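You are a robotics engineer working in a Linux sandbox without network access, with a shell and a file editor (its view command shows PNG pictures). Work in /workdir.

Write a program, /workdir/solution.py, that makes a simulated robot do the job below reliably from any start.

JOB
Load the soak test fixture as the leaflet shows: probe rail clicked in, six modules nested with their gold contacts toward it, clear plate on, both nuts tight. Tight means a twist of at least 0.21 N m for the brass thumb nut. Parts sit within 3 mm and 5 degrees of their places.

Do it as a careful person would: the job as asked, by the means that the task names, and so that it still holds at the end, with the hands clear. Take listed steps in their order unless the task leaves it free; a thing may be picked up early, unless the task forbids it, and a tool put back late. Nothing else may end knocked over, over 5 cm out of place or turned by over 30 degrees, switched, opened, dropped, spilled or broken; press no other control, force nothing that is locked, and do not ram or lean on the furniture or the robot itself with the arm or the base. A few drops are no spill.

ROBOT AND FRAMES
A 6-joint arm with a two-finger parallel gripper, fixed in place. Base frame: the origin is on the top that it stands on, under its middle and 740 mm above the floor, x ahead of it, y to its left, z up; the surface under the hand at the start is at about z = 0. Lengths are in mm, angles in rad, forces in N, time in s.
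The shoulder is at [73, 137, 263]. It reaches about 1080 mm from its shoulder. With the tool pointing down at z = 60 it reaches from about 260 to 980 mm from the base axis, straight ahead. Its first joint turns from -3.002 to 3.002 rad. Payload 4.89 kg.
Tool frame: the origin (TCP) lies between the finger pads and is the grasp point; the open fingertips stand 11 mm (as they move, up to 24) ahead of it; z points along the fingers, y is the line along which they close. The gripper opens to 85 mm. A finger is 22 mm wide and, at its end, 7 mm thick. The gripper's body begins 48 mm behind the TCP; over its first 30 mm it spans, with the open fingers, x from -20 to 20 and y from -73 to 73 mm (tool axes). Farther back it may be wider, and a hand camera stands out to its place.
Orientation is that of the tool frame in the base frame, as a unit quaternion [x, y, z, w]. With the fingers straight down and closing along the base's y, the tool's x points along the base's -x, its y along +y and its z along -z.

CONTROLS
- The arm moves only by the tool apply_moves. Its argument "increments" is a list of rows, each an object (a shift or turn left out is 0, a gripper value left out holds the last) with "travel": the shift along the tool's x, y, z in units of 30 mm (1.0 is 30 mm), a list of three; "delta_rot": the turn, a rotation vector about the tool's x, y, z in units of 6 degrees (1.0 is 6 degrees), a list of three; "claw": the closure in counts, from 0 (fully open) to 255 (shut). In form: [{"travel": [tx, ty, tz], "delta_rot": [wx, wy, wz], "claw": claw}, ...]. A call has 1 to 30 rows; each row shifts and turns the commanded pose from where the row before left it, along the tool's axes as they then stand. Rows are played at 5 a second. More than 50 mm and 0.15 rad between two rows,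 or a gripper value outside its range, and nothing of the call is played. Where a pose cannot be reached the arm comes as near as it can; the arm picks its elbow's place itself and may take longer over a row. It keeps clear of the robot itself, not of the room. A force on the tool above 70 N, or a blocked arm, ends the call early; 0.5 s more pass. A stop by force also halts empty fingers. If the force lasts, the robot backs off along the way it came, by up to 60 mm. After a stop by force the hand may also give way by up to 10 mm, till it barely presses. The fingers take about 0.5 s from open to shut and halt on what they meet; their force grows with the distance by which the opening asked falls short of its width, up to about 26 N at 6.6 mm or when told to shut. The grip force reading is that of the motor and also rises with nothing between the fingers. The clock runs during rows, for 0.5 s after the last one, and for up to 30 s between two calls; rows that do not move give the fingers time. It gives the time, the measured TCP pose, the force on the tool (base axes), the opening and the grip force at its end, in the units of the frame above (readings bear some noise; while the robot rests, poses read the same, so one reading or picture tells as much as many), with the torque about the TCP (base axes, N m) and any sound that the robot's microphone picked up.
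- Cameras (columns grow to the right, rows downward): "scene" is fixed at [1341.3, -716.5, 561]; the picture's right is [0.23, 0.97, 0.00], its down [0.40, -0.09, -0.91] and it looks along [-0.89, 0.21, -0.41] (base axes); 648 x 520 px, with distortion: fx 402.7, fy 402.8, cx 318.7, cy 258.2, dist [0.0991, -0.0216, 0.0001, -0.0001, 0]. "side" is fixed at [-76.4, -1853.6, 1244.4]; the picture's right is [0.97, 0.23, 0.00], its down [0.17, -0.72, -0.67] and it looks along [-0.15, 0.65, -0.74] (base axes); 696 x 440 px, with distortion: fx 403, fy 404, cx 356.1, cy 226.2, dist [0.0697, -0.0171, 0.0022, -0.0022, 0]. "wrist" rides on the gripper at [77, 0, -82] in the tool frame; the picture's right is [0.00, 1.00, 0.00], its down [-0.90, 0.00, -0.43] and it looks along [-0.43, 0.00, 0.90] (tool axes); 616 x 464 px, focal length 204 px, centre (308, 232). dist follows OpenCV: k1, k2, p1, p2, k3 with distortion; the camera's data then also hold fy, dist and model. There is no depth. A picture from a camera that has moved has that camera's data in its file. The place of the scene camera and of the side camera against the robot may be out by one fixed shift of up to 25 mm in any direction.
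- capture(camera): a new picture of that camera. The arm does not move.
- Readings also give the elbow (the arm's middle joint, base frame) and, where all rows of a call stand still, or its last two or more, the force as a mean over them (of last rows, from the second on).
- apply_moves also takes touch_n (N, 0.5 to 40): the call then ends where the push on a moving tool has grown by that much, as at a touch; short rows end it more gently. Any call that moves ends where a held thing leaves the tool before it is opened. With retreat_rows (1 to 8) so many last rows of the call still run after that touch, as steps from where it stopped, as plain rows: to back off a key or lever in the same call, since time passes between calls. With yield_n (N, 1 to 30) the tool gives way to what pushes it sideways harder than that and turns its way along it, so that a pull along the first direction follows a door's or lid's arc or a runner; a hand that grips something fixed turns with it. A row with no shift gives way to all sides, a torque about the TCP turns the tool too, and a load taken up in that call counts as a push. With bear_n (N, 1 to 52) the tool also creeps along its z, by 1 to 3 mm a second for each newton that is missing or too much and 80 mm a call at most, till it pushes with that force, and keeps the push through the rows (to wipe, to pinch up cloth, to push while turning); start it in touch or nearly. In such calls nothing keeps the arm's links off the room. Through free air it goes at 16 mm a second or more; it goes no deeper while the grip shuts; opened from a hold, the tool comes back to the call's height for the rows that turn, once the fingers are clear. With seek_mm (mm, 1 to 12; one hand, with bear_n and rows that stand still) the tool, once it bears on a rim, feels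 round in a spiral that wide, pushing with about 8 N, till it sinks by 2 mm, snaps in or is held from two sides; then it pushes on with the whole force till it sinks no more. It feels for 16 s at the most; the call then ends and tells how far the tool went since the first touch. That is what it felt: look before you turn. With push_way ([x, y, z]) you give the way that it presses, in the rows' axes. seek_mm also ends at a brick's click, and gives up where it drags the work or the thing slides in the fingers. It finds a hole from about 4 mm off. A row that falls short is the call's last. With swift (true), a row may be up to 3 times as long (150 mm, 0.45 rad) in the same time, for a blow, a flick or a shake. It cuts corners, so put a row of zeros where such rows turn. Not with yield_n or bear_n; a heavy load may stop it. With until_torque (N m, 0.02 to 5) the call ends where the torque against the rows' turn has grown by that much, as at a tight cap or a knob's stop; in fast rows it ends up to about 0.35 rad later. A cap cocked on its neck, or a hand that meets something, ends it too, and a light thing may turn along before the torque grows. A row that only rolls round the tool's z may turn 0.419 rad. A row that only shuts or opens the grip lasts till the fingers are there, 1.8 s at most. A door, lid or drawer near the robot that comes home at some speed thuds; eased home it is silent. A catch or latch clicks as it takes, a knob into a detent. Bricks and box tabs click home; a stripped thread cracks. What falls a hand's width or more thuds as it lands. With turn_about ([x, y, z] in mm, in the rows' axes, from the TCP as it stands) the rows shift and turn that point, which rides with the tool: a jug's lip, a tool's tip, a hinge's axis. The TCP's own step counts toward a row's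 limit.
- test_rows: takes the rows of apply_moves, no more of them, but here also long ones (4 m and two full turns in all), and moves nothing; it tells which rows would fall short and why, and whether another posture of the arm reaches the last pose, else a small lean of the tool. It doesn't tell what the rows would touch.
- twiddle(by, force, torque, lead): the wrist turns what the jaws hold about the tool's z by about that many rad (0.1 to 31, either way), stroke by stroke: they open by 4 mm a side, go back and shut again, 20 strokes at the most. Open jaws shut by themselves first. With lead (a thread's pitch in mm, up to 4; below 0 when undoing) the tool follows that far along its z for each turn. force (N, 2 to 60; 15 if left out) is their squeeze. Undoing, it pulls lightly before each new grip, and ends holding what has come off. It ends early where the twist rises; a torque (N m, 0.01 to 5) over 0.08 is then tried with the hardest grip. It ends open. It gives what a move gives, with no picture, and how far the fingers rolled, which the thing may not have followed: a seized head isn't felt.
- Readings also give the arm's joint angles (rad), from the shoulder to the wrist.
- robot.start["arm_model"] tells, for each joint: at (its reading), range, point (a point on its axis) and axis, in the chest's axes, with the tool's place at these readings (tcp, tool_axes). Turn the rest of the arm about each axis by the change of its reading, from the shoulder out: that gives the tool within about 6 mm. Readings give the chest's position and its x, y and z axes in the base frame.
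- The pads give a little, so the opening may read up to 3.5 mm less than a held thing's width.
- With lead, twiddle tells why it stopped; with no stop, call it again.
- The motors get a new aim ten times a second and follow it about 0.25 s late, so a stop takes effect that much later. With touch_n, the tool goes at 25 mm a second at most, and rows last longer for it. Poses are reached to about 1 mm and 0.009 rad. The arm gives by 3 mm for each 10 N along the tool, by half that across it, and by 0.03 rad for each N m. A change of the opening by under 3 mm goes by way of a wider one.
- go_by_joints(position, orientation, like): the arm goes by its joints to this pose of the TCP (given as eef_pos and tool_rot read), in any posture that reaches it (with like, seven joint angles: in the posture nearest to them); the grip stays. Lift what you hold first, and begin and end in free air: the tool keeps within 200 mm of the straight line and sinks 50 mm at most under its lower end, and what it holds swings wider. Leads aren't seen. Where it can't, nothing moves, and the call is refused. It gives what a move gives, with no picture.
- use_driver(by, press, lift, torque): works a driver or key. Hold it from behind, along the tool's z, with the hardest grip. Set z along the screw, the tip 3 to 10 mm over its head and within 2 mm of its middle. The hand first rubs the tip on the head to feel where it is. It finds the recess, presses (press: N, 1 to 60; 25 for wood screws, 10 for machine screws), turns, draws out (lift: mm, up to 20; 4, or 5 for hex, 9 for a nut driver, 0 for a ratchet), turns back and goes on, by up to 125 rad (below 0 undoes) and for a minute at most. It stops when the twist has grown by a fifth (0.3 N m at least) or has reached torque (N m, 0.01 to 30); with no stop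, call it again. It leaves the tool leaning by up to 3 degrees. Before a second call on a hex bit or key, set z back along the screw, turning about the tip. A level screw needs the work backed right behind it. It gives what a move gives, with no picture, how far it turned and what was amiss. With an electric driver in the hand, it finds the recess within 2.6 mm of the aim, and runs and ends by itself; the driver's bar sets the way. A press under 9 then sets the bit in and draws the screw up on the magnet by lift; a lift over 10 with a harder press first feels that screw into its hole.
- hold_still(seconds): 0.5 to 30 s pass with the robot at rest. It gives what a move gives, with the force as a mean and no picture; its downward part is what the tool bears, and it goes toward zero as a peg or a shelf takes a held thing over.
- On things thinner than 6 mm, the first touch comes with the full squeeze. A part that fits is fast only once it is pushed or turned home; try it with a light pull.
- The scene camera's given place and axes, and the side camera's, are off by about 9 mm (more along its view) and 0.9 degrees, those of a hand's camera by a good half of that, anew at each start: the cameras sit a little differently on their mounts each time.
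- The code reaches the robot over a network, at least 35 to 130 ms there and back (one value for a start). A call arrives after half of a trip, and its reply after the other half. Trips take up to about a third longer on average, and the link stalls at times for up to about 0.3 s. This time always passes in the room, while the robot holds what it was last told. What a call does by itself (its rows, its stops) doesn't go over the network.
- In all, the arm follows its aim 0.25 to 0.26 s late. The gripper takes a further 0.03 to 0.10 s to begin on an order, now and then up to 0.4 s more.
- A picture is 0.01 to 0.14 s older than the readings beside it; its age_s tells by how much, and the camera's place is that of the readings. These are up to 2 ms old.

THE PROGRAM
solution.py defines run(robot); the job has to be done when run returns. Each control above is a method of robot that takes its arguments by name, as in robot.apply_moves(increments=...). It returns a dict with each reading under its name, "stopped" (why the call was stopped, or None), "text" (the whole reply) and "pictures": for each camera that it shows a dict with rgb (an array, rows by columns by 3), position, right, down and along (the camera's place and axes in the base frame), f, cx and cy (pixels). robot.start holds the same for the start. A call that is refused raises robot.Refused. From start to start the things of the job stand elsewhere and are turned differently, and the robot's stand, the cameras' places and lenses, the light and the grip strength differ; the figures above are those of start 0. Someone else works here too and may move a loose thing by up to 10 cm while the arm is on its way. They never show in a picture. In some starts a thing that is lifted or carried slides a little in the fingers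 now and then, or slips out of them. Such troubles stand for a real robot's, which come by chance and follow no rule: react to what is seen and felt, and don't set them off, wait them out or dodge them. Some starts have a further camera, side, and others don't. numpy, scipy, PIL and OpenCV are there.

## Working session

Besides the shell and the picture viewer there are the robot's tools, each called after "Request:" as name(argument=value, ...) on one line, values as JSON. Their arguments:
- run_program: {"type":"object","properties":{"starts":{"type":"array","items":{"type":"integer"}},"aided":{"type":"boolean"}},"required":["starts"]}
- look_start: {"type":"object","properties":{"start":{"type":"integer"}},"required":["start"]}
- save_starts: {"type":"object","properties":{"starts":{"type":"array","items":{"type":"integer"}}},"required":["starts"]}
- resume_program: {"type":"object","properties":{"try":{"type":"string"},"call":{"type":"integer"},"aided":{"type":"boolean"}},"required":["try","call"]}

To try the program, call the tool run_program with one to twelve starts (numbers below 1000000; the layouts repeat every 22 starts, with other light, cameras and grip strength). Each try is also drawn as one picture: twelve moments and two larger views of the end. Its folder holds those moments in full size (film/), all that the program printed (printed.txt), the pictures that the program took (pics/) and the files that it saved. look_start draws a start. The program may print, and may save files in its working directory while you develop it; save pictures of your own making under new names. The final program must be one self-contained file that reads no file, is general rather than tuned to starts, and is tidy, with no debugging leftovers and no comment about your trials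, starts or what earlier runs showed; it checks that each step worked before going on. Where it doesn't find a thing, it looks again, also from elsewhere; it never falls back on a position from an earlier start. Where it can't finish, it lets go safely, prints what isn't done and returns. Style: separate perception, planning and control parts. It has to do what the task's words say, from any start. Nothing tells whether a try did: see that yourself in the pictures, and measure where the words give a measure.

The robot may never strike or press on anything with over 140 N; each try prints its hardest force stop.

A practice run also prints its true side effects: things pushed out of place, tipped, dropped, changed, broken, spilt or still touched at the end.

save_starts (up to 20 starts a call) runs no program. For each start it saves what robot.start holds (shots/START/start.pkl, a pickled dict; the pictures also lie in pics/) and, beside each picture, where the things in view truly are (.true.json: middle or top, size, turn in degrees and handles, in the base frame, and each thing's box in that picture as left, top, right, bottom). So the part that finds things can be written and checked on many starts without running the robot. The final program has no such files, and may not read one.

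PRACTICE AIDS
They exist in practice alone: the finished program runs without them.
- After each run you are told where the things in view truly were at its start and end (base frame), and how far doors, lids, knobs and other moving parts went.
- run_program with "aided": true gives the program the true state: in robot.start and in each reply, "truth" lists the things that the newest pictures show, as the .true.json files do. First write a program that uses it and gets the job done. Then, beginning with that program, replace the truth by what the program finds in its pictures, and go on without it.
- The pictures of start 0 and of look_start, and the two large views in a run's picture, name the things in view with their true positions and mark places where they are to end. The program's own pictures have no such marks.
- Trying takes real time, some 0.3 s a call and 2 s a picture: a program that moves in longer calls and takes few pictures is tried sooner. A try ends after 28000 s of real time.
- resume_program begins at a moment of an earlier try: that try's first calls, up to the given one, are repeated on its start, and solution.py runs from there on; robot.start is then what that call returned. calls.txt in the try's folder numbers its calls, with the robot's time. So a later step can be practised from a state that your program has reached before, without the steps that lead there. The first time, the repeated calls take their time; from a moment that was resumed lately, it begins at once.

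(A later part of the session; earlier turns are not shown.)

```bash
cd /workdir; ls; ls src dev; wc -l src/*; cat src/a_geometry.py src/b_shapes.py
```

```text
dev
mont.py
pics
runs
shots
solution.py
src
start0
tmp
dev:
ba.py
base.py
base2.py
collect.py
data.py
geo.py
kin.py
lay.py
lib.py
m1.py
mech1.py
mech2.py
mech3.py
pp.sh
show.py
snaps.py
t1.py
t2.py
t3.py
t4.py
t5.py
t6.py
t7.py

src:
a_geometry.py
b_shapes.py
c_vision.py
d_find.py
k_kin.py
   82 src/a_geometry.py
  171 src/b_shapes.py
  316 src/c_vision.py
  255 src/d_find.py
   95 src/k_kin.py
  919 total
import cv2
import numpy as np
from scipy import fft, ndimage
from scipy.spatial import ConvexHull

# =====================================================================================
# Geometry (mm and rad; poses are 4 x 4 matrices)
# =====================================================================================

UP = np.array([0.0, 0.0, 1.0])
FINGERS_DOWN = np.diag([-1.0, 1.0, -1.0])


def rotation(vector):
    return cv2.Rodrigues(np.asarray(vector, float))[0]


def rotation_vector(matrix):
    return cv2.Rodrigues(np.ascontiguousarray(matrix[:3, :3]))[0].ravel()


def quaternion_matrix(quaternion):
    axis, w = np.array(quaternion[:3], float), quaternion[3]
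    size = np.linalg.norm(axis)
    return rotation(axis * 2 * np.arctan2(size, w) / max(size, 1e-12))


def nearest_rotation(matrix):
    u, _, v = np.linalg.svd(np.asarray(matrix, float))
    return u @ v


def pose(place=(0, 0, 0), yaw=0.0, axes=None):
    result = np.eye(4)
    result[:3, :3] = rotation(UP * yaw) @ (np.eye(3) if axes is None else axes)
    result[:3, 3] = place
    return result


def tool_pose(place, yaw, pitch=0.0, roll=0.0):
    """Fingers down, then pitched about the line along which they close and rolled across it."""
    return pose(place, yaw, rotation([roll, 0, 0]) @ rotation([0, pitch, 0]) @ FINGERS_DOWN)


def shifted(frame, offset):
    result = frame.copy()
    result[:3, 3] += offset
    return result


def transform(frame, points):
    return np.asarray(points, float) @ frame[:3, :3].T + frame[:3, 3]


def inverse(frame):
    return pose(-frame[:3, :3].T @ frame[:3, 3], axes=frame[:3, :3].T)


def yaw_of(frame):
    """The turn about the vertical that is left when the frame's tilt is taken out."""
    return np.arctan2(frame[1, 0] - frame[0, 1], frame[0, 0] + frame[1, 1])


def tilt_of(frame):
    return np.arccos(np.clip(frame[2, 2], -1, 1))


def wrap(angle, period=2 * np.pi):
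    return (angle + period / 2) % period - period / 2


def heading(angle):
    return np.array([np.cos(angle), np.sin(angle), 0.0])


def flat_distance(a, b):
    return float(np.hypot(a[0] - b[0], a[1] - b[1]))


def box_corners(x, y, z):
    return np.array([(a, b, c) for a in x for b in y for c in z], float)


# =====================================================================================
# The things of the job, as solids with their foot at z = 0
# =====================================================================================

TONES = {"steel": 0.42, "fin": 0.5, "label": 0.95, "print": 0.62, "black": 0.1, "screw": 0.7, "gold": 0.55,
         "white": 0.9, "hole": 0.15, "red": 0.3, "glass": 0.5, "rim": 0.8, "foam": 0.4, "deck": 0.2, "clutter": 0.4,
         "tray": 0.5, "background": 0.45}


class Shape:
    """Flat faces, grouped into patches that each show one colour in a picture."""

    def __init__(self):
        self.faces, self.normals, self.patch_of, self.patches = [], [], [], [("background", 0)]

    def face(self, corners, normal, patch):
        if patch not in self.patches:
            self.patches.append(patch)
        self.faces.append(np.array(corners, float))
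        self.normals.append(np.array(normal, float))
        self.patch_of.append(self.patches.index(patch))

    def prism(self, material, profile, axis, low, high, shaded=True):
        """A counter-clockwise convex profile, drawn out along one axis."""
        def lift(points, height):
            return np.roll(np.c_[np.reshape(points, (-1, 2)), np.full(len(points), height)], axis + 1, axis=1)

        def add(corners, normal):
            self.face(corners, normal, (material, tuple(np.round(normal, 1)) if shaded else 0))

        profile = np.array(profile, float)
        add(lift(profile, high), np.eye(3)[axis])
        if high > low:
            add(lift(profile, low), -np.eye(3)[axis])
            for a, b in zip(profile, np.roll(profile, -1, axis=0)):
                outward = lift([[b[1] - a[1], a[0] - b[0]]], 0)[0] / np.linalg.norm(b - a)
                add(np.r_[lift([a, b], low), lift([b, a], high)], outward)

    def box(self, material, x, y, z, shaded=True):
        (x0, x1), (y0, y1) = sorted(x), sorted(y)
        self.prism(material, [(x0, y0), (x1, y0), (x1, y1), (x0, y1)], 2, *z, shaded)

    def cylinder(self, material, centre, radius, axis, low, high, sides=12):
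        angles = np.arange(sides) * 2 * np.pi / sides
        radius *= np.sqrt(2 * np.pi / sides / np.sin(2 * np.pi / sides))
        self.prism(material, np.c_[np.cos(angles), np.sin(angles)] * radius + centre, axis, low, high, False)

    def finish(self, spacing):
        """Closes the shape, and marks points at this spacing along the edges of its faces."""
        self.corners = np.concatenate(self.faces)
        self.starts = np.cumsum([0] + [len(face) for face in self.faces])
        self.normals, self.patch_of = np.array(self.normals), np.array(self.patch_of)
        self.hull = self.corners[ConvexHull(self.corners).vertices]
        self.middle = (self.corners.min(0) + self.corners.max(0)) / 2
        self.materials = np.array([material for material, _ in self.patches])
        self.tones = np.array([TONES[material] for material in self.materials], np.float32)
        marks = []
        for number, face in enumerate(self.faces):
            for a, b in zip(face, np.roll(face, -1, axis=0)):
                count = max(1, round(np.linalg.norm(b - a) / spacing))
                marks += [np.r_[a + (b - a) * (k + 0.5) / count, (b - a) / np.linalg.norm(b - a), face.mean(0), number]
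                          for k in range(count)]
        marks = np.array(marks)
        self.marks, self.tangents, self.inward = marks[:, :3], marks[:, 3:6], marks[:, 6:9]
        self.face_of = marks[:, 9].astype(int)
        return self


def module_shape():
    """The gold contacts are at -y, the top label and the black connector at +y."""
    shape = Shape()
    shape.prism("steel", [(-19.6, 0), (15.4, 0), (15.4, 24), (-13.6, 24), (-19.6, 14)], 0, -12, 12)
    shape.box("steel", (-12, 12), (15.4, 19.6), (0, 13))
    shape.box("black", (-8, 8), (15.4, 19.6), (14, 22.5), False)
    shape.box("label", (-5.6, 5.6), (6.4, 14.9), (24.2, 24.2), False)
    shape.box("print", (-4, 4), (8.1, 13.2), (24.3, 24.3), False)
    shape.box("print", (-6, 6), (19.6, 19.8), (3.5, 10), False)
    shape.cylinder("gold", (8, 0), 3.5, 1, -20, -19.6, 8)
    for side in (-1, 1):
        shape.box("fin", (6 * side, 10 * side), (-12.6, 11.4), (24, 28))
        shape.box("print", (12 * side, 12.2 * side), (-3.6, 14.9), (7.5, 19), False)
        shape.cylinder("screw", (-11.6, 13), 4.2, 0, *sorted((12 * side, 15.5 * side)), 8)
    return shape.finish(1.5)


def rail_shape():
    shape = Shape()
    shape.box("white", (-99, 99), (-12, 12), (0, 26))
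    for side in (-1, 1):
        shape.cylinder("hole", (88 * side, 0), 3.3, 2, 26.1, 26.1)
    for x in NEST_COLUMNS:
        shape.cylinder("clutter", (12, x), 6, 1, -20, 20, 6)
    return shape.finish(3)


def plate_shape():
    shape = Shape()
    shape.box("glass", (-130, 130), (-56, 56), (6, 6), False)
    shape.box("red", (-39, 39), (-8, 8), (14, 38))
    for side in (-1, 1):
        shape.box("rim", (-130, 130), (54.8 * side, 56 * side), (6, 14), False)
        shape.box("rim", (128.8 * side, 130 * side), (-56, 56), (6, 14), False)
        shape.cylinder("hole", (POST_X * side, 0), 4.7, 2, 6.1, 14)
        for x in NEST_COLUMNS:
            shape.cylinder("foam", (x, NEST_Y * side), 11, 2, 6.1, 6.1, 16)
    return shape.finish(4)


def nut_shape():
    shape = Shape()
    shape.cylinder("screw", (0, 0), 14, 2, 0, 13.9, 20)
    shape.cylinder("gold", (0, 0), 14, 2, 14, 14, 20)
    shape.cylinder("hole", (0, 0), 4.5, 2, 14.1, 14.1)
    return shape.finish(1.5)


def fixture_shape():
    """The name label is on the +y side."""
    shape = Shape()
    shape.box("deck", (-140, 140), (-78, 78), (0, DECK_Z))
    shape.box("clutter", (-52, 52), (78, 78.2), (1, 13), False)
    for k in range(6):
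        shape.box("gold", (8 * k - 22, 8 * k - 18), (-4, 4), (14.3, 14.3), False)
    for side in (-1, 1):
        shape.box("clutter", (-80, 80), (17 * side, 70 * side), (DECK_Z, 25), False)
        shape.cylinder("clutter", (88 * side, 0), 4, 2, DECK_Z, 28, 6)
        shape.cylinder("clutter", (POST_X * side, 0), 9, 2, DECK_Z, STUD_TOP, 6)
        for y in (-66, 66):
            shape.cylinder("screw", (128 * side, y), 5, 2, DECK_Z, 17.8)
    return shape.finish(4)


def tray_shape():
    shape = Shape()
    shape.box("tray", (-110, 110), (-80, 80), (0, 9), False)
    return shape.finish(6)


def leaflet_shape():
    """The printed face rises from its foot at y = 0 toward -y."""
    shape = Shape()
    shape.prism("white", [(-LEAFLET_DEPTH, 0), (0, 0), (-LEAFLET_DEPTH, LEAFLET_HEIGHT)], 0,
                -LEAFLET_WIDTH / 2, LEAFLET_WIDTH / 2)
    return shape.finish(8)


NEST_COLUMNS, NEST_Y, NEST_FLOOR = (-60.0, 0.0, 60.0), 42.5, 16.0
DECK_Z, POST_X, POST_SHOULDER, STUD_TOP = 14.0, 116.0, 50.0, 68.0
LEAFLET_WIDTH, LEAFLET_DEPTH, LEAFLET_HEIGHT = 420.0, 193.0, 265.0
TRAY_FLOOR = 4.0
FINGER_HALF_WIDTH = 11.0
SHAPES = {"module": module_shape(), "rail": rail_shape(), "plate": plate_shape(), "nut": nut_shape(),
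          "fixture": fixture_shape(), "tray": tray_shape(), "leaflet": leaflet_shape()}


# The same things as a few boxes each, for keeping clear of them.
BOXES = {
    "module": [((-12, 12), (-20, 20), (0, 28)), ((-16, 16), (-16, -7.5), (9, 17))],
    "rail": [((-99, 99), (-12, 12), (0, 26))] + [((x - 5, x + 5), (-20.5, 20.5), (7, 18)) for x in NEST_COLUMNS],
    "plate": [((-39, 39), (-8, 8), (14, 38)), ((-130, 130), (-56, 56), (0, 14))],
    "nut": [((-14, 14), (-6, 6), (0, 14)), ((-6, 6), (-14, 14), (0, 14)), ((-10.5, 10.5), (-10.5, 10.5), (0, 14))],
    "tray": [((-110, 110), (-80, 80), (0, TRAY_FLOOR))]
            + [((-112, 112), (74 * side, 82 * side), (0, 10)) for side in (-1, 1)]
            + [((104 * side, 112 * side), (-82, 82), (0, 10)) for side in (-1, 1)],
    "fixture": [((-140, 140), (-78, 78), (0, DECK_Z + 1)), ((-92, 92), (-4, 4), (DECK_Z, 27))]
               + [((-80, 80), (20 * side, 70 * side), (DECK_Z, 24.5)) for side in (-1, 1)]
               + [((107 * side, 125 * side), (-9, 9), (DECK_Z, POST_SHOULDER)) for side in (-1, 1)]
               + [((112 * side, 120 * side), (-4, 4), (POST_SHOULDER, STUD_TOP)) for side in (-1, 1)],
    "robot": [((-117, 152), (-214, 137), (60, 102)), ((-20, 140), (-80, 80), (100, 330))],
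}
```

```bash
cd /workdir; cat src/c_vision.py
```

```text
# =====================================================================================
# Perception: pictures, and fitting a shape to them
# =====================================================================================

CAMERA_ON_TOOL = pose((77, 0, -82), axes=nearest_rotation(np.transpose([[0, 1, 0], [-0.903, 0, -0.43], [-0.43, 0, 0.903]])))


def fingertip_reach(opening):
    """How far the fingertips stand ahead of the TCP."""
    return float(np.interp(opening, [16, 28, 44, 60, 85], [24.2, 23.7, 22.0, 18.9, 10.9]))


def smooth(image, sigma):
    return cv2.GaussianBlur(image, (0, 0), sigma, borderType=cv2.BORDER_REPLICATE) if sigma > 0 else image


def ramp(value, low, high):
    return np.clip((value - low) / (high - low), 0, 1).astype(np.float32)


class Mount:
    """Where the hand camera truly sits on the tool."""

    def __init__(self):
        self.frame = CAMERA_ON_TOOL


class View:
    """One picture of the hand camera, with the tool's pose and the colour classes of its pixels."""

    def __init__(self, picture, place, opening, mount):
        rgb = np.asarray(picture["rgb"])
        self.focal, self.centre = picture["f"], np.array([picture["cx"], picture["cy"]]) - 0.5
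        axes = nearest_rotation(np.transpose([picture["right"], picture["down"], picture["along"]]))
        self.tool = pose(place, axes=axes @ CAMERA_ON_TOOL[:3, :3].T)
        self.mount = mount
        self.rgb = rgb.astype(np.float32)
        self.size = np.array(rgb.shape[1::-1])
        self.clear = 1 - self.hand_mask(opening)
        self.grey = self.rgb.mean(axis=2)
        red, green, blue = np.moveaxis(smooth(self.rgb, 0.7), 2, 0)
        hand = np.s_[-15:, self.size[0] // 4:-self.size[0] // 4]
        tints = [(a - b) / ((red + green + blue) / 3 + 60) for a, b in ((blue, red), (red, green), (green, blue))]
        cool, rosy, warm = [tint - np.median(tint[hand]) for tint in tints]
        blueness = cool / np.clip(np.percentile(cool[self.clear > 0], 85), 0.11, 0.25)
        self.maps = {"bench": ramp(blueness, 0.25, 0.6), "gold": ramp(warm, 0.12, 0.22), "red": ramp(rosy, 0.3, 0.45),
                     "tray": ramp(rosy, 0.08, 0.17) * ramp(-warm, -0.06, 0.0) * ramp(-rosy, -0.45, -0.3)}
        self.maps["plain"] = 1 - np.clip(sum(self.maps.values()), 0, 1)
        blue_parts = self.grey[self.maps["bench"] > 0.9]
        level = np.median(blue_parts if blue_parts.size > 500 else self.grey)
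        self.maps["white"] = self.maps["plain"] * ramp(self.grey / level, 1.05, 1.35)
        self.maps["solid"] = 1 - np.clip(self.maps["bench"] + self.maps["tray"], 0, 1)

    @property
    def camera(self):
        return self.tool @ self.mount.frame

    def pixels(self, in_camera):
        return in_camera[..., :2] / np.maximum(in_camera[..., 2:], 1.0) * self.focal + self.centre

    def project(self, points):
        return self.pixels(transform(inverse(self.camera), points))

    def ground(self, pixel, height):
        """The point at this height that a pixel shows."""
        camera = self.camera
        ray = camera[:3, :3] @ np.r_[(np.asarray(pixel) - self.centre) / self.focal, 1]
        return camera[:3, 3] + ray * (height - camera[2, 3]) / ray[2]

    def hand_mask(self, opening):
        mask = np.zeros(self.size[::-1], np.uint8)
        inner, tip = opening / 2 - 0.5, fingertip_reach(opening) + 1
        solids = [box_corners((-8, 20), (-40, 40), (-51, -70))]
        for side in (-1, 1):
            finger = box_corners((-12, 12), (side * inner, side * (inner + 11)), (tip, -60))
            solids.append(np.r_[finger, box_corners([20], [side * 73], (-45, -70))])
        for solid in solids:
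            outline = self.pixels(transform(inverse(self.mount.frame), solid))
            cv2.fillConvexPoly(mask, cv2.convexHull(np.round(outline).astype(np.int32)), 1)
        return mask.astype(np.float32)

    def hide(self, solids):
        """Marks the pixels that these convex solids cover as not clear."""
        mask = np.zeros(self.size[::-1], np.uint8)
        for solid in solids:
            points = transform(inverse(self.camera), solid)
            front, back = points[points[:, 2] >= 10], points[points[:, 2] < 10]
            cuts = [a + (b - a) * (a[2] - 10) / (a[2] - b[2]) for a in front for b in back]
            if len(front):
                outline = np.round(self.pixels(np.vstack([front] + cuts))).astype(np.int32)
                cv2.fillConvexPoly(mask, cv2.convexHull(outline), 1)
        self.clear = self.clear * (1 - cv2.dilate(mask, np.ones((9, 9), np.uint8)))

    def sample(self, image, points):
        """The image's values at a grid of points in the room; 0 outside the picture."""
        at = self.project(points).astype(np.float32)
        return cv2.remap(image, at[..., 0], at[..., 1], cv2.INTER_LINEAR)

    def shows(self, points):
        """The share of these points that lie in the clear part of the picture."""
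        ahead = transform(inverse(self.camera), points)[:, 2] > 20
        return float(np.mean(self.sample(self.clear, points[None])[0] * ahead))

    def window(self, shape, relative, margin):
        """The part of the picture that holds a shape, as (corner, size), or None."""
        points = transform(relative, shape.hull)
        if points[:, 2].min() < 15:
            return None
        outline = self.pixels(points)
        low = np.maximum(np.floor(outline.min(0) - margin), 0).astype(int)
        high = np.minimum(np.ceil(outline.max(0) + margin), self.size).astype(int)
        return (low, high - low) if (high - low).min() > 2 * margin else None

    def render(self, shape, relative, window, scale):
        """Patch numbers and inverse depths of a shape that stands at `relative` in the camera's frame."""
        corner, size = window
        points = transform(relative, shape.corners)
        normals = shape.normals @ relative[:3, :3].T
        offsets = np.sum(normals * points[shape.starts[:-1]], axis=1)
        outline = (self.pixels(points) - corner + 0.5) * scale - 0.5
        rays = [(((np.arange(size[i] * scale) + 0.5) / scale - 0.5 + corner[i] - self.centre[i]) / self.focal)
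                .astype(np.float32) for i in (0, 1)]
        patches = np.zeros(size[::-1] * scale, np.uint8)
        nearness = np.zeros(size[::-1] * scale, np.float32)
        for i in np.flatnonzero(offsets < -1):
            polygon = outline[shape.starts[i]:shape.starts[i + 1]]
            x0, y0 = np.maximum(polygon.min(0), 0).astype(int)
            x1, y1 = np.minimum(polygon.max(0) + 1, size * scale).astype(int)
            if x1 <= x0 or y1 <= y0:
                continue
            xs, ys = np.arange(x0, x1, dtype=np.float32), np.arange(y0, y1, dtype=np.float32)[:, None]
            edges = (np.roll(polygon, -1, axis=0) - polygon).astype(np.float32)
            sense = np.sign(np.sum(polygon[:, 0] * edges[:, 1] - polygon[:, 1] * edges[:, 0]))
            a, b, c = (normals[i] / offsets[i]).astype(np.float32)
            near = a * rays[0][x0:x1] + (b * rays[1][y0:y1, None] + c)
            shown = near > nearness[y0:y1, x0:x1]
            for (px, py), (ex, ey) in zip(polygon.tolist(), (edges * sense).tolist()):
                shown &= ex * (ys - py) >= ey * (xs - px)
            patches[y0:y1, x0:x1][shown] = shape.patch_of[i]
            np.copyto(nearness[y0:y1, x0:x1], near, where=shown)
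        return patches, nearness


def crop(image, window):
    (x, y), (width, height) = window
    return image[y:y + height, x:x + width]


def shrink(image, window):
    return cv2.resize(image, tuple(int(n) for n in window[1]), interpolation=cv2.INTER_AREA)


def find_edges(shape, relative, view, reach):
    """Where the picture shows the borders of a shape's materials, looked for within `reach` pixels.

    Gives the shape's points, the pixels found, the borders' normals in the picture and weights."""
    window, scale = view.window(shape, relative, 4), 2
    if window is None:
        return np.zeros((0, 3)), np.zeros((0, 2)), np.zeros((0, 2)), np.zeros(0)
    patches, nearness = view.render(shape, relative, window, scale)
    points = transform(relative, shape.marks)
    at = view.pixels(points)
    along = view.pixels(points + shape.tangents @ relative[:3, :3].T) - at
    along /= np.linalg.norm(along, axis=1, keepdims=True) + 1e-9
    across = along[:, ::-1] * [1, -1]
    across *= np.sign(np.sum(across * (at - view.pixels(transform(relative, shape.inward))), axis=1))[:, None]

    def beside(image, offset):
        spot = np.floor((at + across * offset - window[0] + 0.5) * scale).astype(int)
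        x, y = np.clip(spot, 0, window[1] * scale - 1).T
        return image[y, x]

    own, other = shape.patch_of[shape.face_of], beside(patches, 0.8)
    facing = np.sum((shape.normals @ relative[:3, :3].T)[shape.face_of] * points, axis=1) < 0
    usable = facing & (beside(patches, -0.6) == own) & (beside(patches, -1.8) == own) & (beside(patches, 1.8) == other)
    usable &= (shape.materials[own] != shape.materials[other]) & (beside(nearness, 0.8) * (points[:, 2] - 1.5) < 1)
    usable &= (shape.materials[own] != "clutter") & (shape.materials[other] != "clutter")
    usable &= np.all((at > 3) & (at < view.size - 4), axis=1)
    for offset in (-reach - 1.5, reach + 1.5):
        x, y = np.clip(at + offset * across, 0, view.size - 1).astype(int).T
        usable &= view.clear[y, x] > 0
    if not usable.any():
        return np.zeros((0, 3)), np.zeros((0, 2)), np.zeros((0, 2)), np.zeros(0)
    at, along, across = at[usable], along[usable], across[usable]
    contrast = (shape.tones[other] - shape.tones[own])[usable, None]

    offsets = np.arange(-reach - 1.5, reach + 1.51, 0.25)
    line = (at[:, None] + offsets[:, None] * across[:, None]).astype(np.float32)
    profile = sum(cv2.remap(view.rgb, line + (k * along[:, None]).astype(np.float32), None, cv2.INTER_CUBIC)
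                  for k in (-0.8, 0, 0.8)) / 3
    change, offsets = profile[:, 6:] - profile[:, :-6], offsets[3:-3]
    strength = np.linalg.norm(change, axis=2) * ((np.abs(contrast) < 0.18) | (change.sum(axis=2) * contrast > 0))
    peaks = strength * (strength >= ndimage.maximum_filter1d(strength, 5, axis=1)) * (np.abs(offsets) <= reach)
    best = np.argmax(np.sqrt(peaks) * np.exp(-0.5 * (offsets / reach) ** 2), axis=1)
    height = peaks[np.arange(len(best)), best]
    crest = np.maximum(strength - 0.7 * height[:, None], 0) * (np.abs(offsets - offsets[best, None]) <= 1.0)
    found = at + across * ((crest @ offsets) / (crest.sum(axis=1) + 1e-9))[:, None]
    return shape.marks[usable], found, across, ramp(height, 6, 25)


def edge_support(shape, frame, views):
    """The share of a shape's borders that the pictures show where they should be."""
    hits = []
    for view in views:
        marks, found, across, trust = find_edges(shape, inverse(view.camera) @ frame, view, 3)
        hits += list(trust * (np.abs(np.sum((view.project(transform(frame, marks)) - found) * across, axis=1)) < 0.9))
    return sum(hits) / (len(hits) + 10)


def slide(images, kernel):
    """The sum under a kernel at every place where it lies wholly on the images."""
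    size = [fft.next_fast_len(n, True) for n in images.shape[-2:]]
    sums = fft.irfft2(fft.rfft2(images, size) * np.conj(fft.rfft2(kernel.astype(np.float32), size)), size)
    return sums[..., :images.shape[-2] - kernel.shape[0] + 1, :images.shape[-1] - kernel.shape[1] + 1]


def correlate(image, template, weight, floor):
    """Weighted normalised correlation at every shift; contrast below `floor` counts for little."""
    weight = weight / (weight.sum() + 1e-6)
    template = template - np.sum(weight * template)
    image = image - image.mean()
    (mean, square), product = slide(np.stack([image, image * image]), weight), slide(image, weight * template)
    return product / np.sqrt((np.maximum(square - mean ** 2, 0) + floor ** 2) * np.sum(weight * template ** 2) + 1e-9)


def likeness(shape, frame, view, shifts):
    """How much a picture looks like the shape, for a grid of shifts in the room; None if it isn't in view."""
    relative, middle = inverse(view.camera) @ frame, transform(frame, shape.middle)
    window = view.window(shape, relative, 4)
    if window is None or window[0].min() == 0 or np.any(window[0] + window[1] == view.size):
        return None
    if crop(view.clear, window).mean() < 0.9:
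        return None
    patches, _ = view.render(shape, relative, window, 2)
    cover, tones = (smooth(shrink(image, window), 0.7) for image in ((patches > 0).astype(np.float32), shape.tones[patches]))
    moves = view.project(middle + shifts) - view.project(middle)
    slack = int(np.abs(moves).max()) + 1
    size, centre = tuple(int(n) for n in window[1] + 2 * slack), tuple(float(n) for n in window[0] + (window[1] - 1) / 2)
    pattern = correlate(cv2.getRectSubPix(view.grey, size, centre), tones, ramp(cover, 0.6, 1), 4)
    outline = correlate(cv2.getRectSubPix(view.maps["solid"], size, centre), cover, np.ones_like(cover), 0.1)
    return cv2.remap((pattern + outline).astype(np.float32) / 2, (moves + slack).astype(np.float32), None, cv2.INTER_LINEAR)


def best_shift(shape, frame, views, reach):
    """The likeness over all views, and the pose, at the best level shift within reach."""
    steps = np.arange(-reach, reach + 0.5)
    shifts = np.dstack([*np.meshgrid(steps, steps), np.zeros((len(steps),) * 2)])
    maps = [image for image in (likeness(shape, frame, view, shifts) for view in views) if image is not None]
    if not maps:
        return 0.0, frame
    mean = np.mean(maps, axis=0)
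    spot = np.unravel_index(np.argmax(mean), mean.shape)
    return float(mean[spot]), shifted(frame, shifts[spot])


def adjust(shape, views, relative_pose, spreads, reaches):
    """The values, about zero and with these spreads, for which relative_pose(values, view) fits all views."""
    spreads = np.asarray(spreads, float)
    free = np.flatnonzero(spreads)

    def values_of(scaled):
        values = np.zeros(len(spreads))
        values[free] = scaled * spreads[free]
        return values

    def misses(scaled):
        return np.concatenate([np.sum((view.pixels(transform(relative_pose(values_of(scaled), view), marks)) - found)
                                      * across, axis=1) for view, (marks, found, across, _) in zip(views, edges)])

    scaled = np.zeros(len(free))
    for reach in reaches:
        edges = [find_edges(shape, relative_pose(values_of(scaled), view), view, reach) for view in views]
        trust = np.concatenate([edge[3] for edge in edges])
        miss = misses(scaled)
        slopes = np.array([misses(scaled + step) - miss for step in np.eye(len(free)) * 1e-4]).T / 1e-4
        step = np.zeros(len(free))
        for tolerance in reach * np.array([1, 0.7, 0.5, 0.35, 0.3, 0.25, 0.25, 0.25]):
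            weight = trust / (tolerance ** 2 + (miss + slopes @ step) ** 2) / 8
            step = -np.linalg.solve(slopes.T * weight @ slopes + np.eye(len(free)), slopes.T @ (weight * miss) + scaled)
        scaled = scaled + step
    return values_of(scaled)


def nudged(frame, values, pivot):
    """The frame shifted by values[:3] and turned by values[3:] about a pivot."""
    turn = rotation(values[3:6])
    return pose(pivot - turn @ pivot + values[:3], axes=turn) @ frame


RESTING = (20, 20, 0, 0, 0, 0.3)
ANYHOW = (20, 20, 8, 0.3, 0.3, 0.3)
FROM_AFAR = (6, 4, 2.5, 1.5, 1.5)
FROM_NEAR = (2.5, 1.5, 1.5)


def fit_pose(shape, frame, views, spreads=RESTING, reaches=FROM_AFAR, pivot=None):
    """A thing's pose, refined from a rough one."""
    pivot = transform(frame, shape.middle) if pivot is None else pivot
    return nudged(frame, adjust(shape, views, lambda values, view: inverse(view.camera) @ nudged(frame, values, pivot),
                                spreads, reaches), pivot)


def calibrate(fixture, views, mount, reaches):
    """Refines the camera's mount in place and gives the fixture's pose, from views all round it."""
    def mounted(values):
        return CAMERA_ON_TOOL @ nudged(error, values[6:], np.zeros(3))

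    def relative_pose(values, view):
        return inverse(view.tool @ mounted(values)) @ nudged(fixture, values, fixture[:3, 3])

    error = inverse(CAMERA_ON_TOOL) @ mount.frame
    values = adjust(SHAPES["fixture"], views, relative_pose, RESTING + (5, 5, 8, 0.02, 0.02, 0.02), reaches)
    mount.frame = mounted(values)
    return nudged(fixture, values, fixture[:3, 3])
```

```bash
cd /workdir; cat src/d_find.py src/k_kin.py
```

```text
# =====================================================================================
# Perception: finding the things
# =====================================================================================

class Chart:
    """The colour classes of several pictures, laid on one level rectangle."""

    def __init__(self, views, frame, half_sizes, cell, height):
        x, y = np.meshgrid(*(np.arange(-half, half + cell / 2, cell) for half in half_sizes))
        self.points = transform(frame, np.dstack([x, y, 0 * x])) * [1, 1, 0] + UP * height
        self.cell, self.yaw = cell, yaw_of(frame)
        self.maps, total = dict.fromkeys(views[0].maps, 0), 0
        for view in views:
            in_camera = transform(inverse(view.camera), self.points).astype(np.float32)
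            weight = (300 * float(view.camera[2, 3] - height) / np.sum(in_camera ** 2, axis=2)) ** 2
            at = view.pixels(in_camera).astype(np.float32)
            weight *= cv2.remap(view.clear, at, None, cv2.INTER_LINEAR) * (in_camera[..., 2] > 10)
            total = total + weight
            for name, image in view.maps.items():
                self.maps[name] = self.maps[name] + weight * cv2.remap(image, at, None, cv2.INTER_LINEAR)
        self.maps = {name: image / (total + 1e-9) for name, image in self.maps.items()}
        self.seen = (total > 0.01).astype(np.float32)

    def mean_under(self, image, kernel):
        """The mean of what was seen of a map under a kernel, and whether enough of it was seen."""
        margin = len(kernel) // 2
        share, total = slide(np.pad([self.seen, image * self.seen], [(0, 0), (margin, margin), (margin, margin)]),
                             kernel / kernel.sum())
        return total / np.maximum(share, 1e-3), share > 0.55

    def kernel_axes(self, radius, yaw):
        steps = np.arange(-int(radius / self.cell), int(radius / self.cell) + 1) * self.cell
        x, y = np.meshgrid(steps, steps)
        turn = yaw - self.yaw
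        return x * np.cos(turn) + y * np.sin(turn), y * np.cos(turn) - x * np.sin(turn)

    def standing_out(self, inner_map, inner, ring_map, ring):
        inside, inside_seen = self.mean_under(inner_map, inner)
        around, around_seen = self.mean_under(ring_map, ring)
        return (inside - around) * (inside_seen & around_seen)

    def peaks(self, scores, yaws, apart, count):
        """The poses with the highest scores, from one map of scores for each yaw."""
        score, best, found = np.max(scores, axis=0), np.argmax(scores, axis=0), []
        while score.max() > 0.15 and len(found) < count:
            spot = np.unravel_index(np.argmax(score), score.shape)
            found.append(pose(self.points[spot] * [1, 1, 0], yaws[best[spot]]))
            score = score * (np.linalg.norm(self.points - self.points[spot], axis=2) > apart)
        return found

    def rectangles(self, inner_map, ring_map, length, width, count, allowed=1.0):
        """The poses of the rectangles that stand out best from a ring round them."""
        yaws, scores = np.arange(0, np.pi, min(0.15, 3.5 * self.cell / length)), []
        for yaw in yaws:
            x, y = self.kernel_axes(np.hypot(length, width) / 2 + 32, yaw)
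            outside = np.maximum(np.abs(x) - length / 2, np.abs(y) - width / 2)
            scores.append(self.standing_out(inner_map, outside < 0, ring_map, (outside > 3) & (outside < 22)) * allowed)
        return self.peaks(scores, yaws, length / 2, count)

    def spots(self, image, radius, ring, count, allowed):
        """The poses of the round patches that stand out best."""
        distance = np.hypot(*self.kernel_axes(ring + 8, 0))
        score = self.standing_out(image, distance < radius, image, (distance > ring) & (distance < ring + 8))
        return self.peaks([smooth(score, 3 / self.cell) * allowed], [0.0], 2.2 * radius, count)

    def covered(self, frame, corners, margin):
        """Where the chart lies within a margin of the upright box round these corners of a thing."""
        level = pose(frame[:3, 3], yaw_of(frame))
        local, outline = transform(inverse(level), self.points), transform(inverse(level) @ frame, corners)
        return np.all(((local > outline.min(0) - margin) & (local < outline.max(0) + margin))[..., :2], axis=2)


def nearest_views(views, points, count, share=0.9):
    """The views that show these points from nearest."""
    showing = [view for view in views if view.shows(points) > share]
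    return sorted(showing, key=lambda view: np.linalg.norm(view.camera[:3, 3] - points.mean(0)))[:count]


def find_fixture(views, mount):
    """The fixture's pose, without regard to its label's side, or None. Refines the camera's mount."""
    chart = Chart(views, pose((400, 0, 0)), (800, 800), 6, DECK_Z)
    for rough in chart.rectangles(chart.maps["plain"], 1 - chart.maps["bench"], 280, 156, 3):
        fixture = calibrate(fit_pose(SHAPES["fixture"], rough, views, reaches=(8, 6, 4, 3)), views, mount, (6, 4, 3, 2))
        if edge_support(SHAPES["fixture"], fixture, views) > 0.52:
            return fixture
        mount.frame = CAMERA_ON_TOOL
    return None


def find_bench(views, fixture):
    """The bench top's least and greatest x and y in the fixture's frame."""
    chart = Chart(views, fixture, (1000, 1000), 6, 0)
    blue = cv2.morphologyEx(((chart.maps["bench"] > 0.5) * chart.seen).astype(np.uint8), cv2.MORPH_OPEN, np.ones((5, 5)))
    labels, _ = ndimage.label(blue | chart.covered(fixture, SHAPES["fixture"].hull, 50))
    top = labels == labels[labels.shape[0] // 2, labels.shape[1] // 2]
    return np.percentile(transform(inverse(fixture), chart.points[top])[:, :2], [0.2, 99.8], axis=0)


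def find_leaflet(views, fixture):
    """The pose of the leaflet's stand, or None. Its foot is a long white edge that faces the fixture."""
    chart = Chart(views, fixture, (650, 650), 6, 0)
    toward = fixture[:3, 3] - chart.points
    yaws, scores = yaw_of(fixture) + np.arange(-np.pi, np.pi, 0.07), []
    for yaw in yaws:
        x, y = chart.kernel_axes(LEAFLET_WIDTH / 2 + 50, yaw)
        beyond = np.abs(x) - LEAFLET_WIDTH / 2
        face = (beyond < 0) & (y < 0) & (y > -40)
        ring = (beyond < 40) & (y < 20) & (y > -40) & ~((beyond < 4) & (y < 4))
        facing = toward @ heading(yaw + np.pi / 2) > 0.6 * np.linalg.norm(toward, axis=2)
        scores.append(chart.standing_out(chart.maps["white"], face, 1 - chart.maps["bench"], ring) * facing)
    for rough in chart.peaks(scores, yaws, 0, 1):
        return fit_pose(SHAPES["leaflet"], rough, views, reaches=(10, 8, 5, 3))
    return None


def find_tray(views, fixture, bench):
    """The pink tray's pose, or None."""
    chart = Chart(views, fixture @ pose((*bench.mean(0), 0)), np.ptp(bench, axis=0) / 2, 6, 8)
    for rough in chart.rectangles(chart.maps["tray"], chart.maps["tray"], 220, 160, 1):
        return fit_pose(SHAPES["tray"], rough, nearest_views(views, transform(rough, SHAPES["tray"].hull), 4, 0.4) or views)
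    return None


def rough_parts(kind, chart, allowed, count):
    """Rough poses of what looks like a part of this kind, best first."""
    maps = chart.maps
    if kind == "rail":
        return chart.rectangles(maps["white"], maps["white"], 198, 24, count, allowed)
    if kind == "plate":
        return chart.rectangles(maps["red"], maps["red"], 78, 16, count, allowed)
    if kind == "nut":
        return chart.spots(maps["gold"], 12, 20, count, allowed)
    return chart.spots(np.maximum(maps["plain"] - 3 * maps["gold"], 0), 13, 28, count, allowed)


def match_score(kind, frame, views):
    """How well a part at this pose fits the pictures; above 1 it is taken to be there."""
    if kind == "module":
        return best_shift(SHAPES[kind], frame, views, 1)[0] / 0.58
    return edge_support(SHAPES[kind], frame, views) / {"rail": 0.6, "plate": 0.35, "nut": 0.45}[kind]


def best_fit(kind, frames, views, spreads=RESTING, reaches=FROM_AFAR):
    """Score and pose of the best of the fits that begin at these poses."""
    fits = [fit_pose(SHAPES[kind], frame, views, spreads, reaches) for frame in frames]
    return max(((match_score(kind, frame, views), frame) for frame in fits), key=lambda entry: entry[0])


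def identify(kind, rough, views):
    """Score and exact pose of a part of this kind near a rough pose."""
    if kind != "module":
        return best_fit(kind, [rough], views)
    guesses = [best_shift(SHAPES[kind], rough @ pose(yaw=yaw), views[:2], 12) for yaw in np.arange(18) * np.pi / 9]
    guesses.sort(key=lambda guess: -guess[0])
    return best_fit(kind, [frame for _, frame in guesses[:2]], views, reaches=(3, 2, 1.5))


def held_pose(kind, expected, view):
    """Score and pose, in the tool's frame, of a part that may have slid or swung between the pads."""
    shape, pad, down = SHAPES[kind], np.array([0.0, 0.0, 17.0]), -view.tool[2, :3]
    view.tool = np.eye(4)

    def fit(drop, swing):
        guess = nudged(expected, np.r_[drop * down * [1, 0, 1], 0, swing, 0], pad)
        frame = fit_pose(shape, guess, [view], (1.5, 0, 4, 0, 0.1, 0), (5, 3, 2, 1.5), pad)
        return edge_support(shape, frame, [view]) - 0.004 * drop - 0.1 * abs(swing), frame

    best = fit(0, 0)
    if best[0] < 0.6:
        best = max([best] + [fit(drop, swing) for drop in (0, 6) for swing in (-0.4, -0.2, 0, 0.2, 0.4)],
                   key=lambda entry: entry[0])
    return best


class Part:
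    def __init__(self, kind, frame):
        self.kind, self.frame = kind, frame

    @property
    def place(self):
        return transform(self.frame, SHAPES[self.kind].middle)

    @property
    def hull(self):
        return transform(self.frame, SHAPES[self.kind].hull)


class Scene:
    """What is known of the workplace. The fixture's frame has the leaflet and the wall at -y."""

    COUNTS = {"plate": 1, "rail": 1, "nut": 2, "module": 6}

    def __init__(self, fixture, views):
        self.leaflet = find_leaflet(views, fixture)
        turned = self.leaflet is not None and transform(inverse(fixture), self.leaflet[:3, 3])[1] > 0
        self.fixture = fixture @ pose(yaw=np.pi * turned)
        self.bench = find_bench(views, self.fixture)
        self.tray, self.loose, self.fitted = None, [], []

    def screens(self):
        """The corners of the tall things that may hide a part from the camera."""
        solids = [box_corners(*box) for box in BOXES["robot"]]
        return solids if self.leaflet is None else solids + [transform(self.leaflet, SHAPES["leaflet"].hull)]

    def floor(self, place):
        """The height of what a part at this place lies on."""
        for frame, half_sizes, height in ((self.fixture, (140, 78), DECK_Z), (self.tray, (106, 76), TRAY_FLOOR)):
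            if frame is not None and np.all(np.abs(transform(inverse(frame), place)[:2]) < half_sizes):
                return height
        return 0.0

    def on_floor(self, frame):
        return shifted(frame, UP * (self.floor(frame[:3, 3]) - frame[2, 3]))

    def missing(self, kind):
        return self.COUNTS[kind] - sum(part.kind == kind for part in self.loose + self.fitted)

    def recheck(self, part, views):
        """Refits a loose part to the views that show it, and forgets it if it is no longer there."""
        near = nearest_views(views, part.hull, 3, 0.99 if part.kind in ("module", "nut") else 0.45)
        if near:
            score, frame = best_fit(part.kind, [part.frame], near, reaches=(4, 2.5, 1.5, 1.5))
            if score > 1:
                part.frame = frame
            else:
                self.loose.remove(part)

    def search(self, views, centre=None, reach=None):
        """Adds the parts not yet known that these views show, on the whole bench or round a place."""
        if not any(self.missing(kind) for kind in self.COUNTS):
            return
        if centre is None:
            chart = Chart(views, self.fixture @ pose((*self.bench.mean(0), 0)), np.ptp(self.bench, axis=0) / 2, 4, 20)
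        else:
            chart = Chart(views, pose(centre), (reach, reach), 3, 20)
        on_bench = chart.covered(self.fixture, box_corners(*self.bench.T, [0]), -12)
        for kind in self.COUNTS:
            allowed = on_bench & ~chart.covered(self.fixture, SHAPES["fixture"].hull, 5)
            for part in self.loose:
                allowed &= ~chart.covered(part.frame, SHAPES[part.kind].hull, 5)
            for rough in rough_parts(kind, chart, allowed, self.missing(kind) + 2) if self.missing(kind) else ():
                rough = self.on_floor(rough)
                near = nearest_views(views, Part(kind, rough).hull, 3, 0.99 if kind in ("module", "nut") else 0.45)
                if near and self.missing(kind):
                    score, frame = identify(kind, rough, near)
                    part = Part(kind, self.on_floor(frame))
                    if score > 1 and all(flat_distance(part.place, other.place) > 20 for other in self.loose):
                        self.loose.append(part)

    def update(self, views, centre, reach):
        """Brings what is known of the parts round a place up to date."""
        for part in [part for part in self.loose if flat_distance(part.place, centre) < reach]:
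            self.recheck(part, views)
        self.search(views, centre, reach + 100)

class Kinematics:
    """The arm's joints as screw axes, taken from the robot's own arm model."""

    def __init__(self, start):
        model = start["arm_model"]
        chest = pose(start["chest position"], axes=nearest_rotation(np.transpose(start["chest axes"])))
        self.used = [i for i, axis in enumerate(model["axis"]) if np.linalg.norm(axis) > 0.5]
        self.home = np.array(model["at"])[self.used]
        self.limits = np.array(model["range"])[self.used]
        self.points = transform(chest, model["point"])[self.used]
        axes = np.array(model["axis"])[self.used] @ chest[:3, :3].T
        self.axes = axes / np.linalg.norm(axes, axis=1, keepdims=True)
        self.tool = chest @ pose(model["tcp"], axes=nearest_rotation(np.transpose(model["tool_axes"])))
        self.centre = self.points[0] * [1, 1, 0]

    def forward(self, joints):
        """The tool's pose, and a point on and the direction of each joint's axis."""
        motion, points, axes = np.eye(4), np.zeros((6, 3)), np.zeros((6, 3))
        for i in range(6):
            points[i] = motion[:3, :3] @ self.points[i] + motion[:3, 3]
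            axes[i] = motion[:3, :3] @ self.axes[i]
            step = np.eye(4)
            step[:3, :3] = rotation(axes[i] * (joints[i] - self.home[i]))
            step[:3, 3] = points[i] - step[:3, :3] @ points[i]
            motion = step @ motion
        return motion @ self.tool, points, axes

    def solve(self, target, seed):
        """The joint angles near the seed that give this pose, or None."""
        joints = np.array(seed, float)
        for _ in range(30):
            tool, points, axes = self.forward(joints)
            error = np.r_[target[:3, 3] - tool[:3, 3], 300 * rotation_vector(target[:3, :3] @ tool[:3, :3].T)]
            if np.linalg.norm(error) < 0.5:
                return joints
            jacobian = np.r_[np.cross(axes, tool[:3, 3] - points).T, 300 * axes.T]
            step = np.linalg.solve(jacobian.T @ jacobian + 25 * np.eye(6), jacobian.T @ error)
            joints += step * min(1.0, 0.4 / np.abs(step).max())
        return None

    def within_limits(self, joints):
        margin = np.array([0.1, 0.1, 0.16, 0.1, 0.1, 0.07])
        return bool(np.all(joints > self.limits[:, 0] + margin) and np.all(joints < self.limits[:, 1] - margin))

    def azimuth(self, place):
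        return np.arctan2(place[1] - self.centre[1], place[0] - self.centre[0])

    def radius(self, place):
        return flat_distance(place, self.centre)

    def posture(self, target):
        """Joint angles for this pose in the arm's starting posture, or None if it is out of reach."""
        swing = wrap(self.azimuth(target[:3, 3]) - self.azimuth(self.tool[:3, 3]))
        seed = self.home.copy()
        seed[0] += swing
        seed[5] += wrap(swing - tool_yaw(target) + tool_yaw(self.tool))
        joints = self.solve(target, seed)
        if joints is None:
            return None
        joints[5] = wrap(joints[5])
        return joints if self.within_limits(joints) else None


def tool_yaw(tool):
    return yaw_of(tool[:3, :3] @ FINGERS_DOWN)


def tool_lean(tool):
    """The tool's tilt as a rotation vector in its own yawed frame."""
    return rotation_vector(rotation(-UP * tool_yaw(tool)) @ tool[:3, :3] @ FINGERS_DOWN)


def glide(start, end, yaw_change=None, step=45.0, turn=0.13):
    """Poses from start (left out) to end, in steps that one row may take."""
    if yaw_change is None:
        yaw_change = wrap(tool_yaw(end) - tool_yaw(start))
    shift = end[:3, 3] - start[:3, 3]
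    yaw, lean = tool_yaw(start), tool_lean(start)
    lean_change = tool_lean(end) - lean
    angle = np.hypot(yaw_change, np.linalg.norm(lean_change))
    count = int(max(1, np.ceil(np.linalg.norm(shift) / step), np.ceil(angle / turn)))
    return [pose(start[:3, 3] + s * shift, yaw + s * yaw_change, rotation(lean + s * lean_change) @ FINGERS_DOWN)
            for s in np.arange(1, count + 1) / count]


def rows_along(start, poses):
    """The rows of apply_moves that lead through these poses."""
    rows = []
    for before, after in zip([start] + poses, poses):
        step = inverse(before) @ after
        rows.append({"travel": (step[:3, 3] / 30).tolist(),
                     "delta_rot": (rotation_vector(step) / np.radians(6)).tolist()})
    return rows
```

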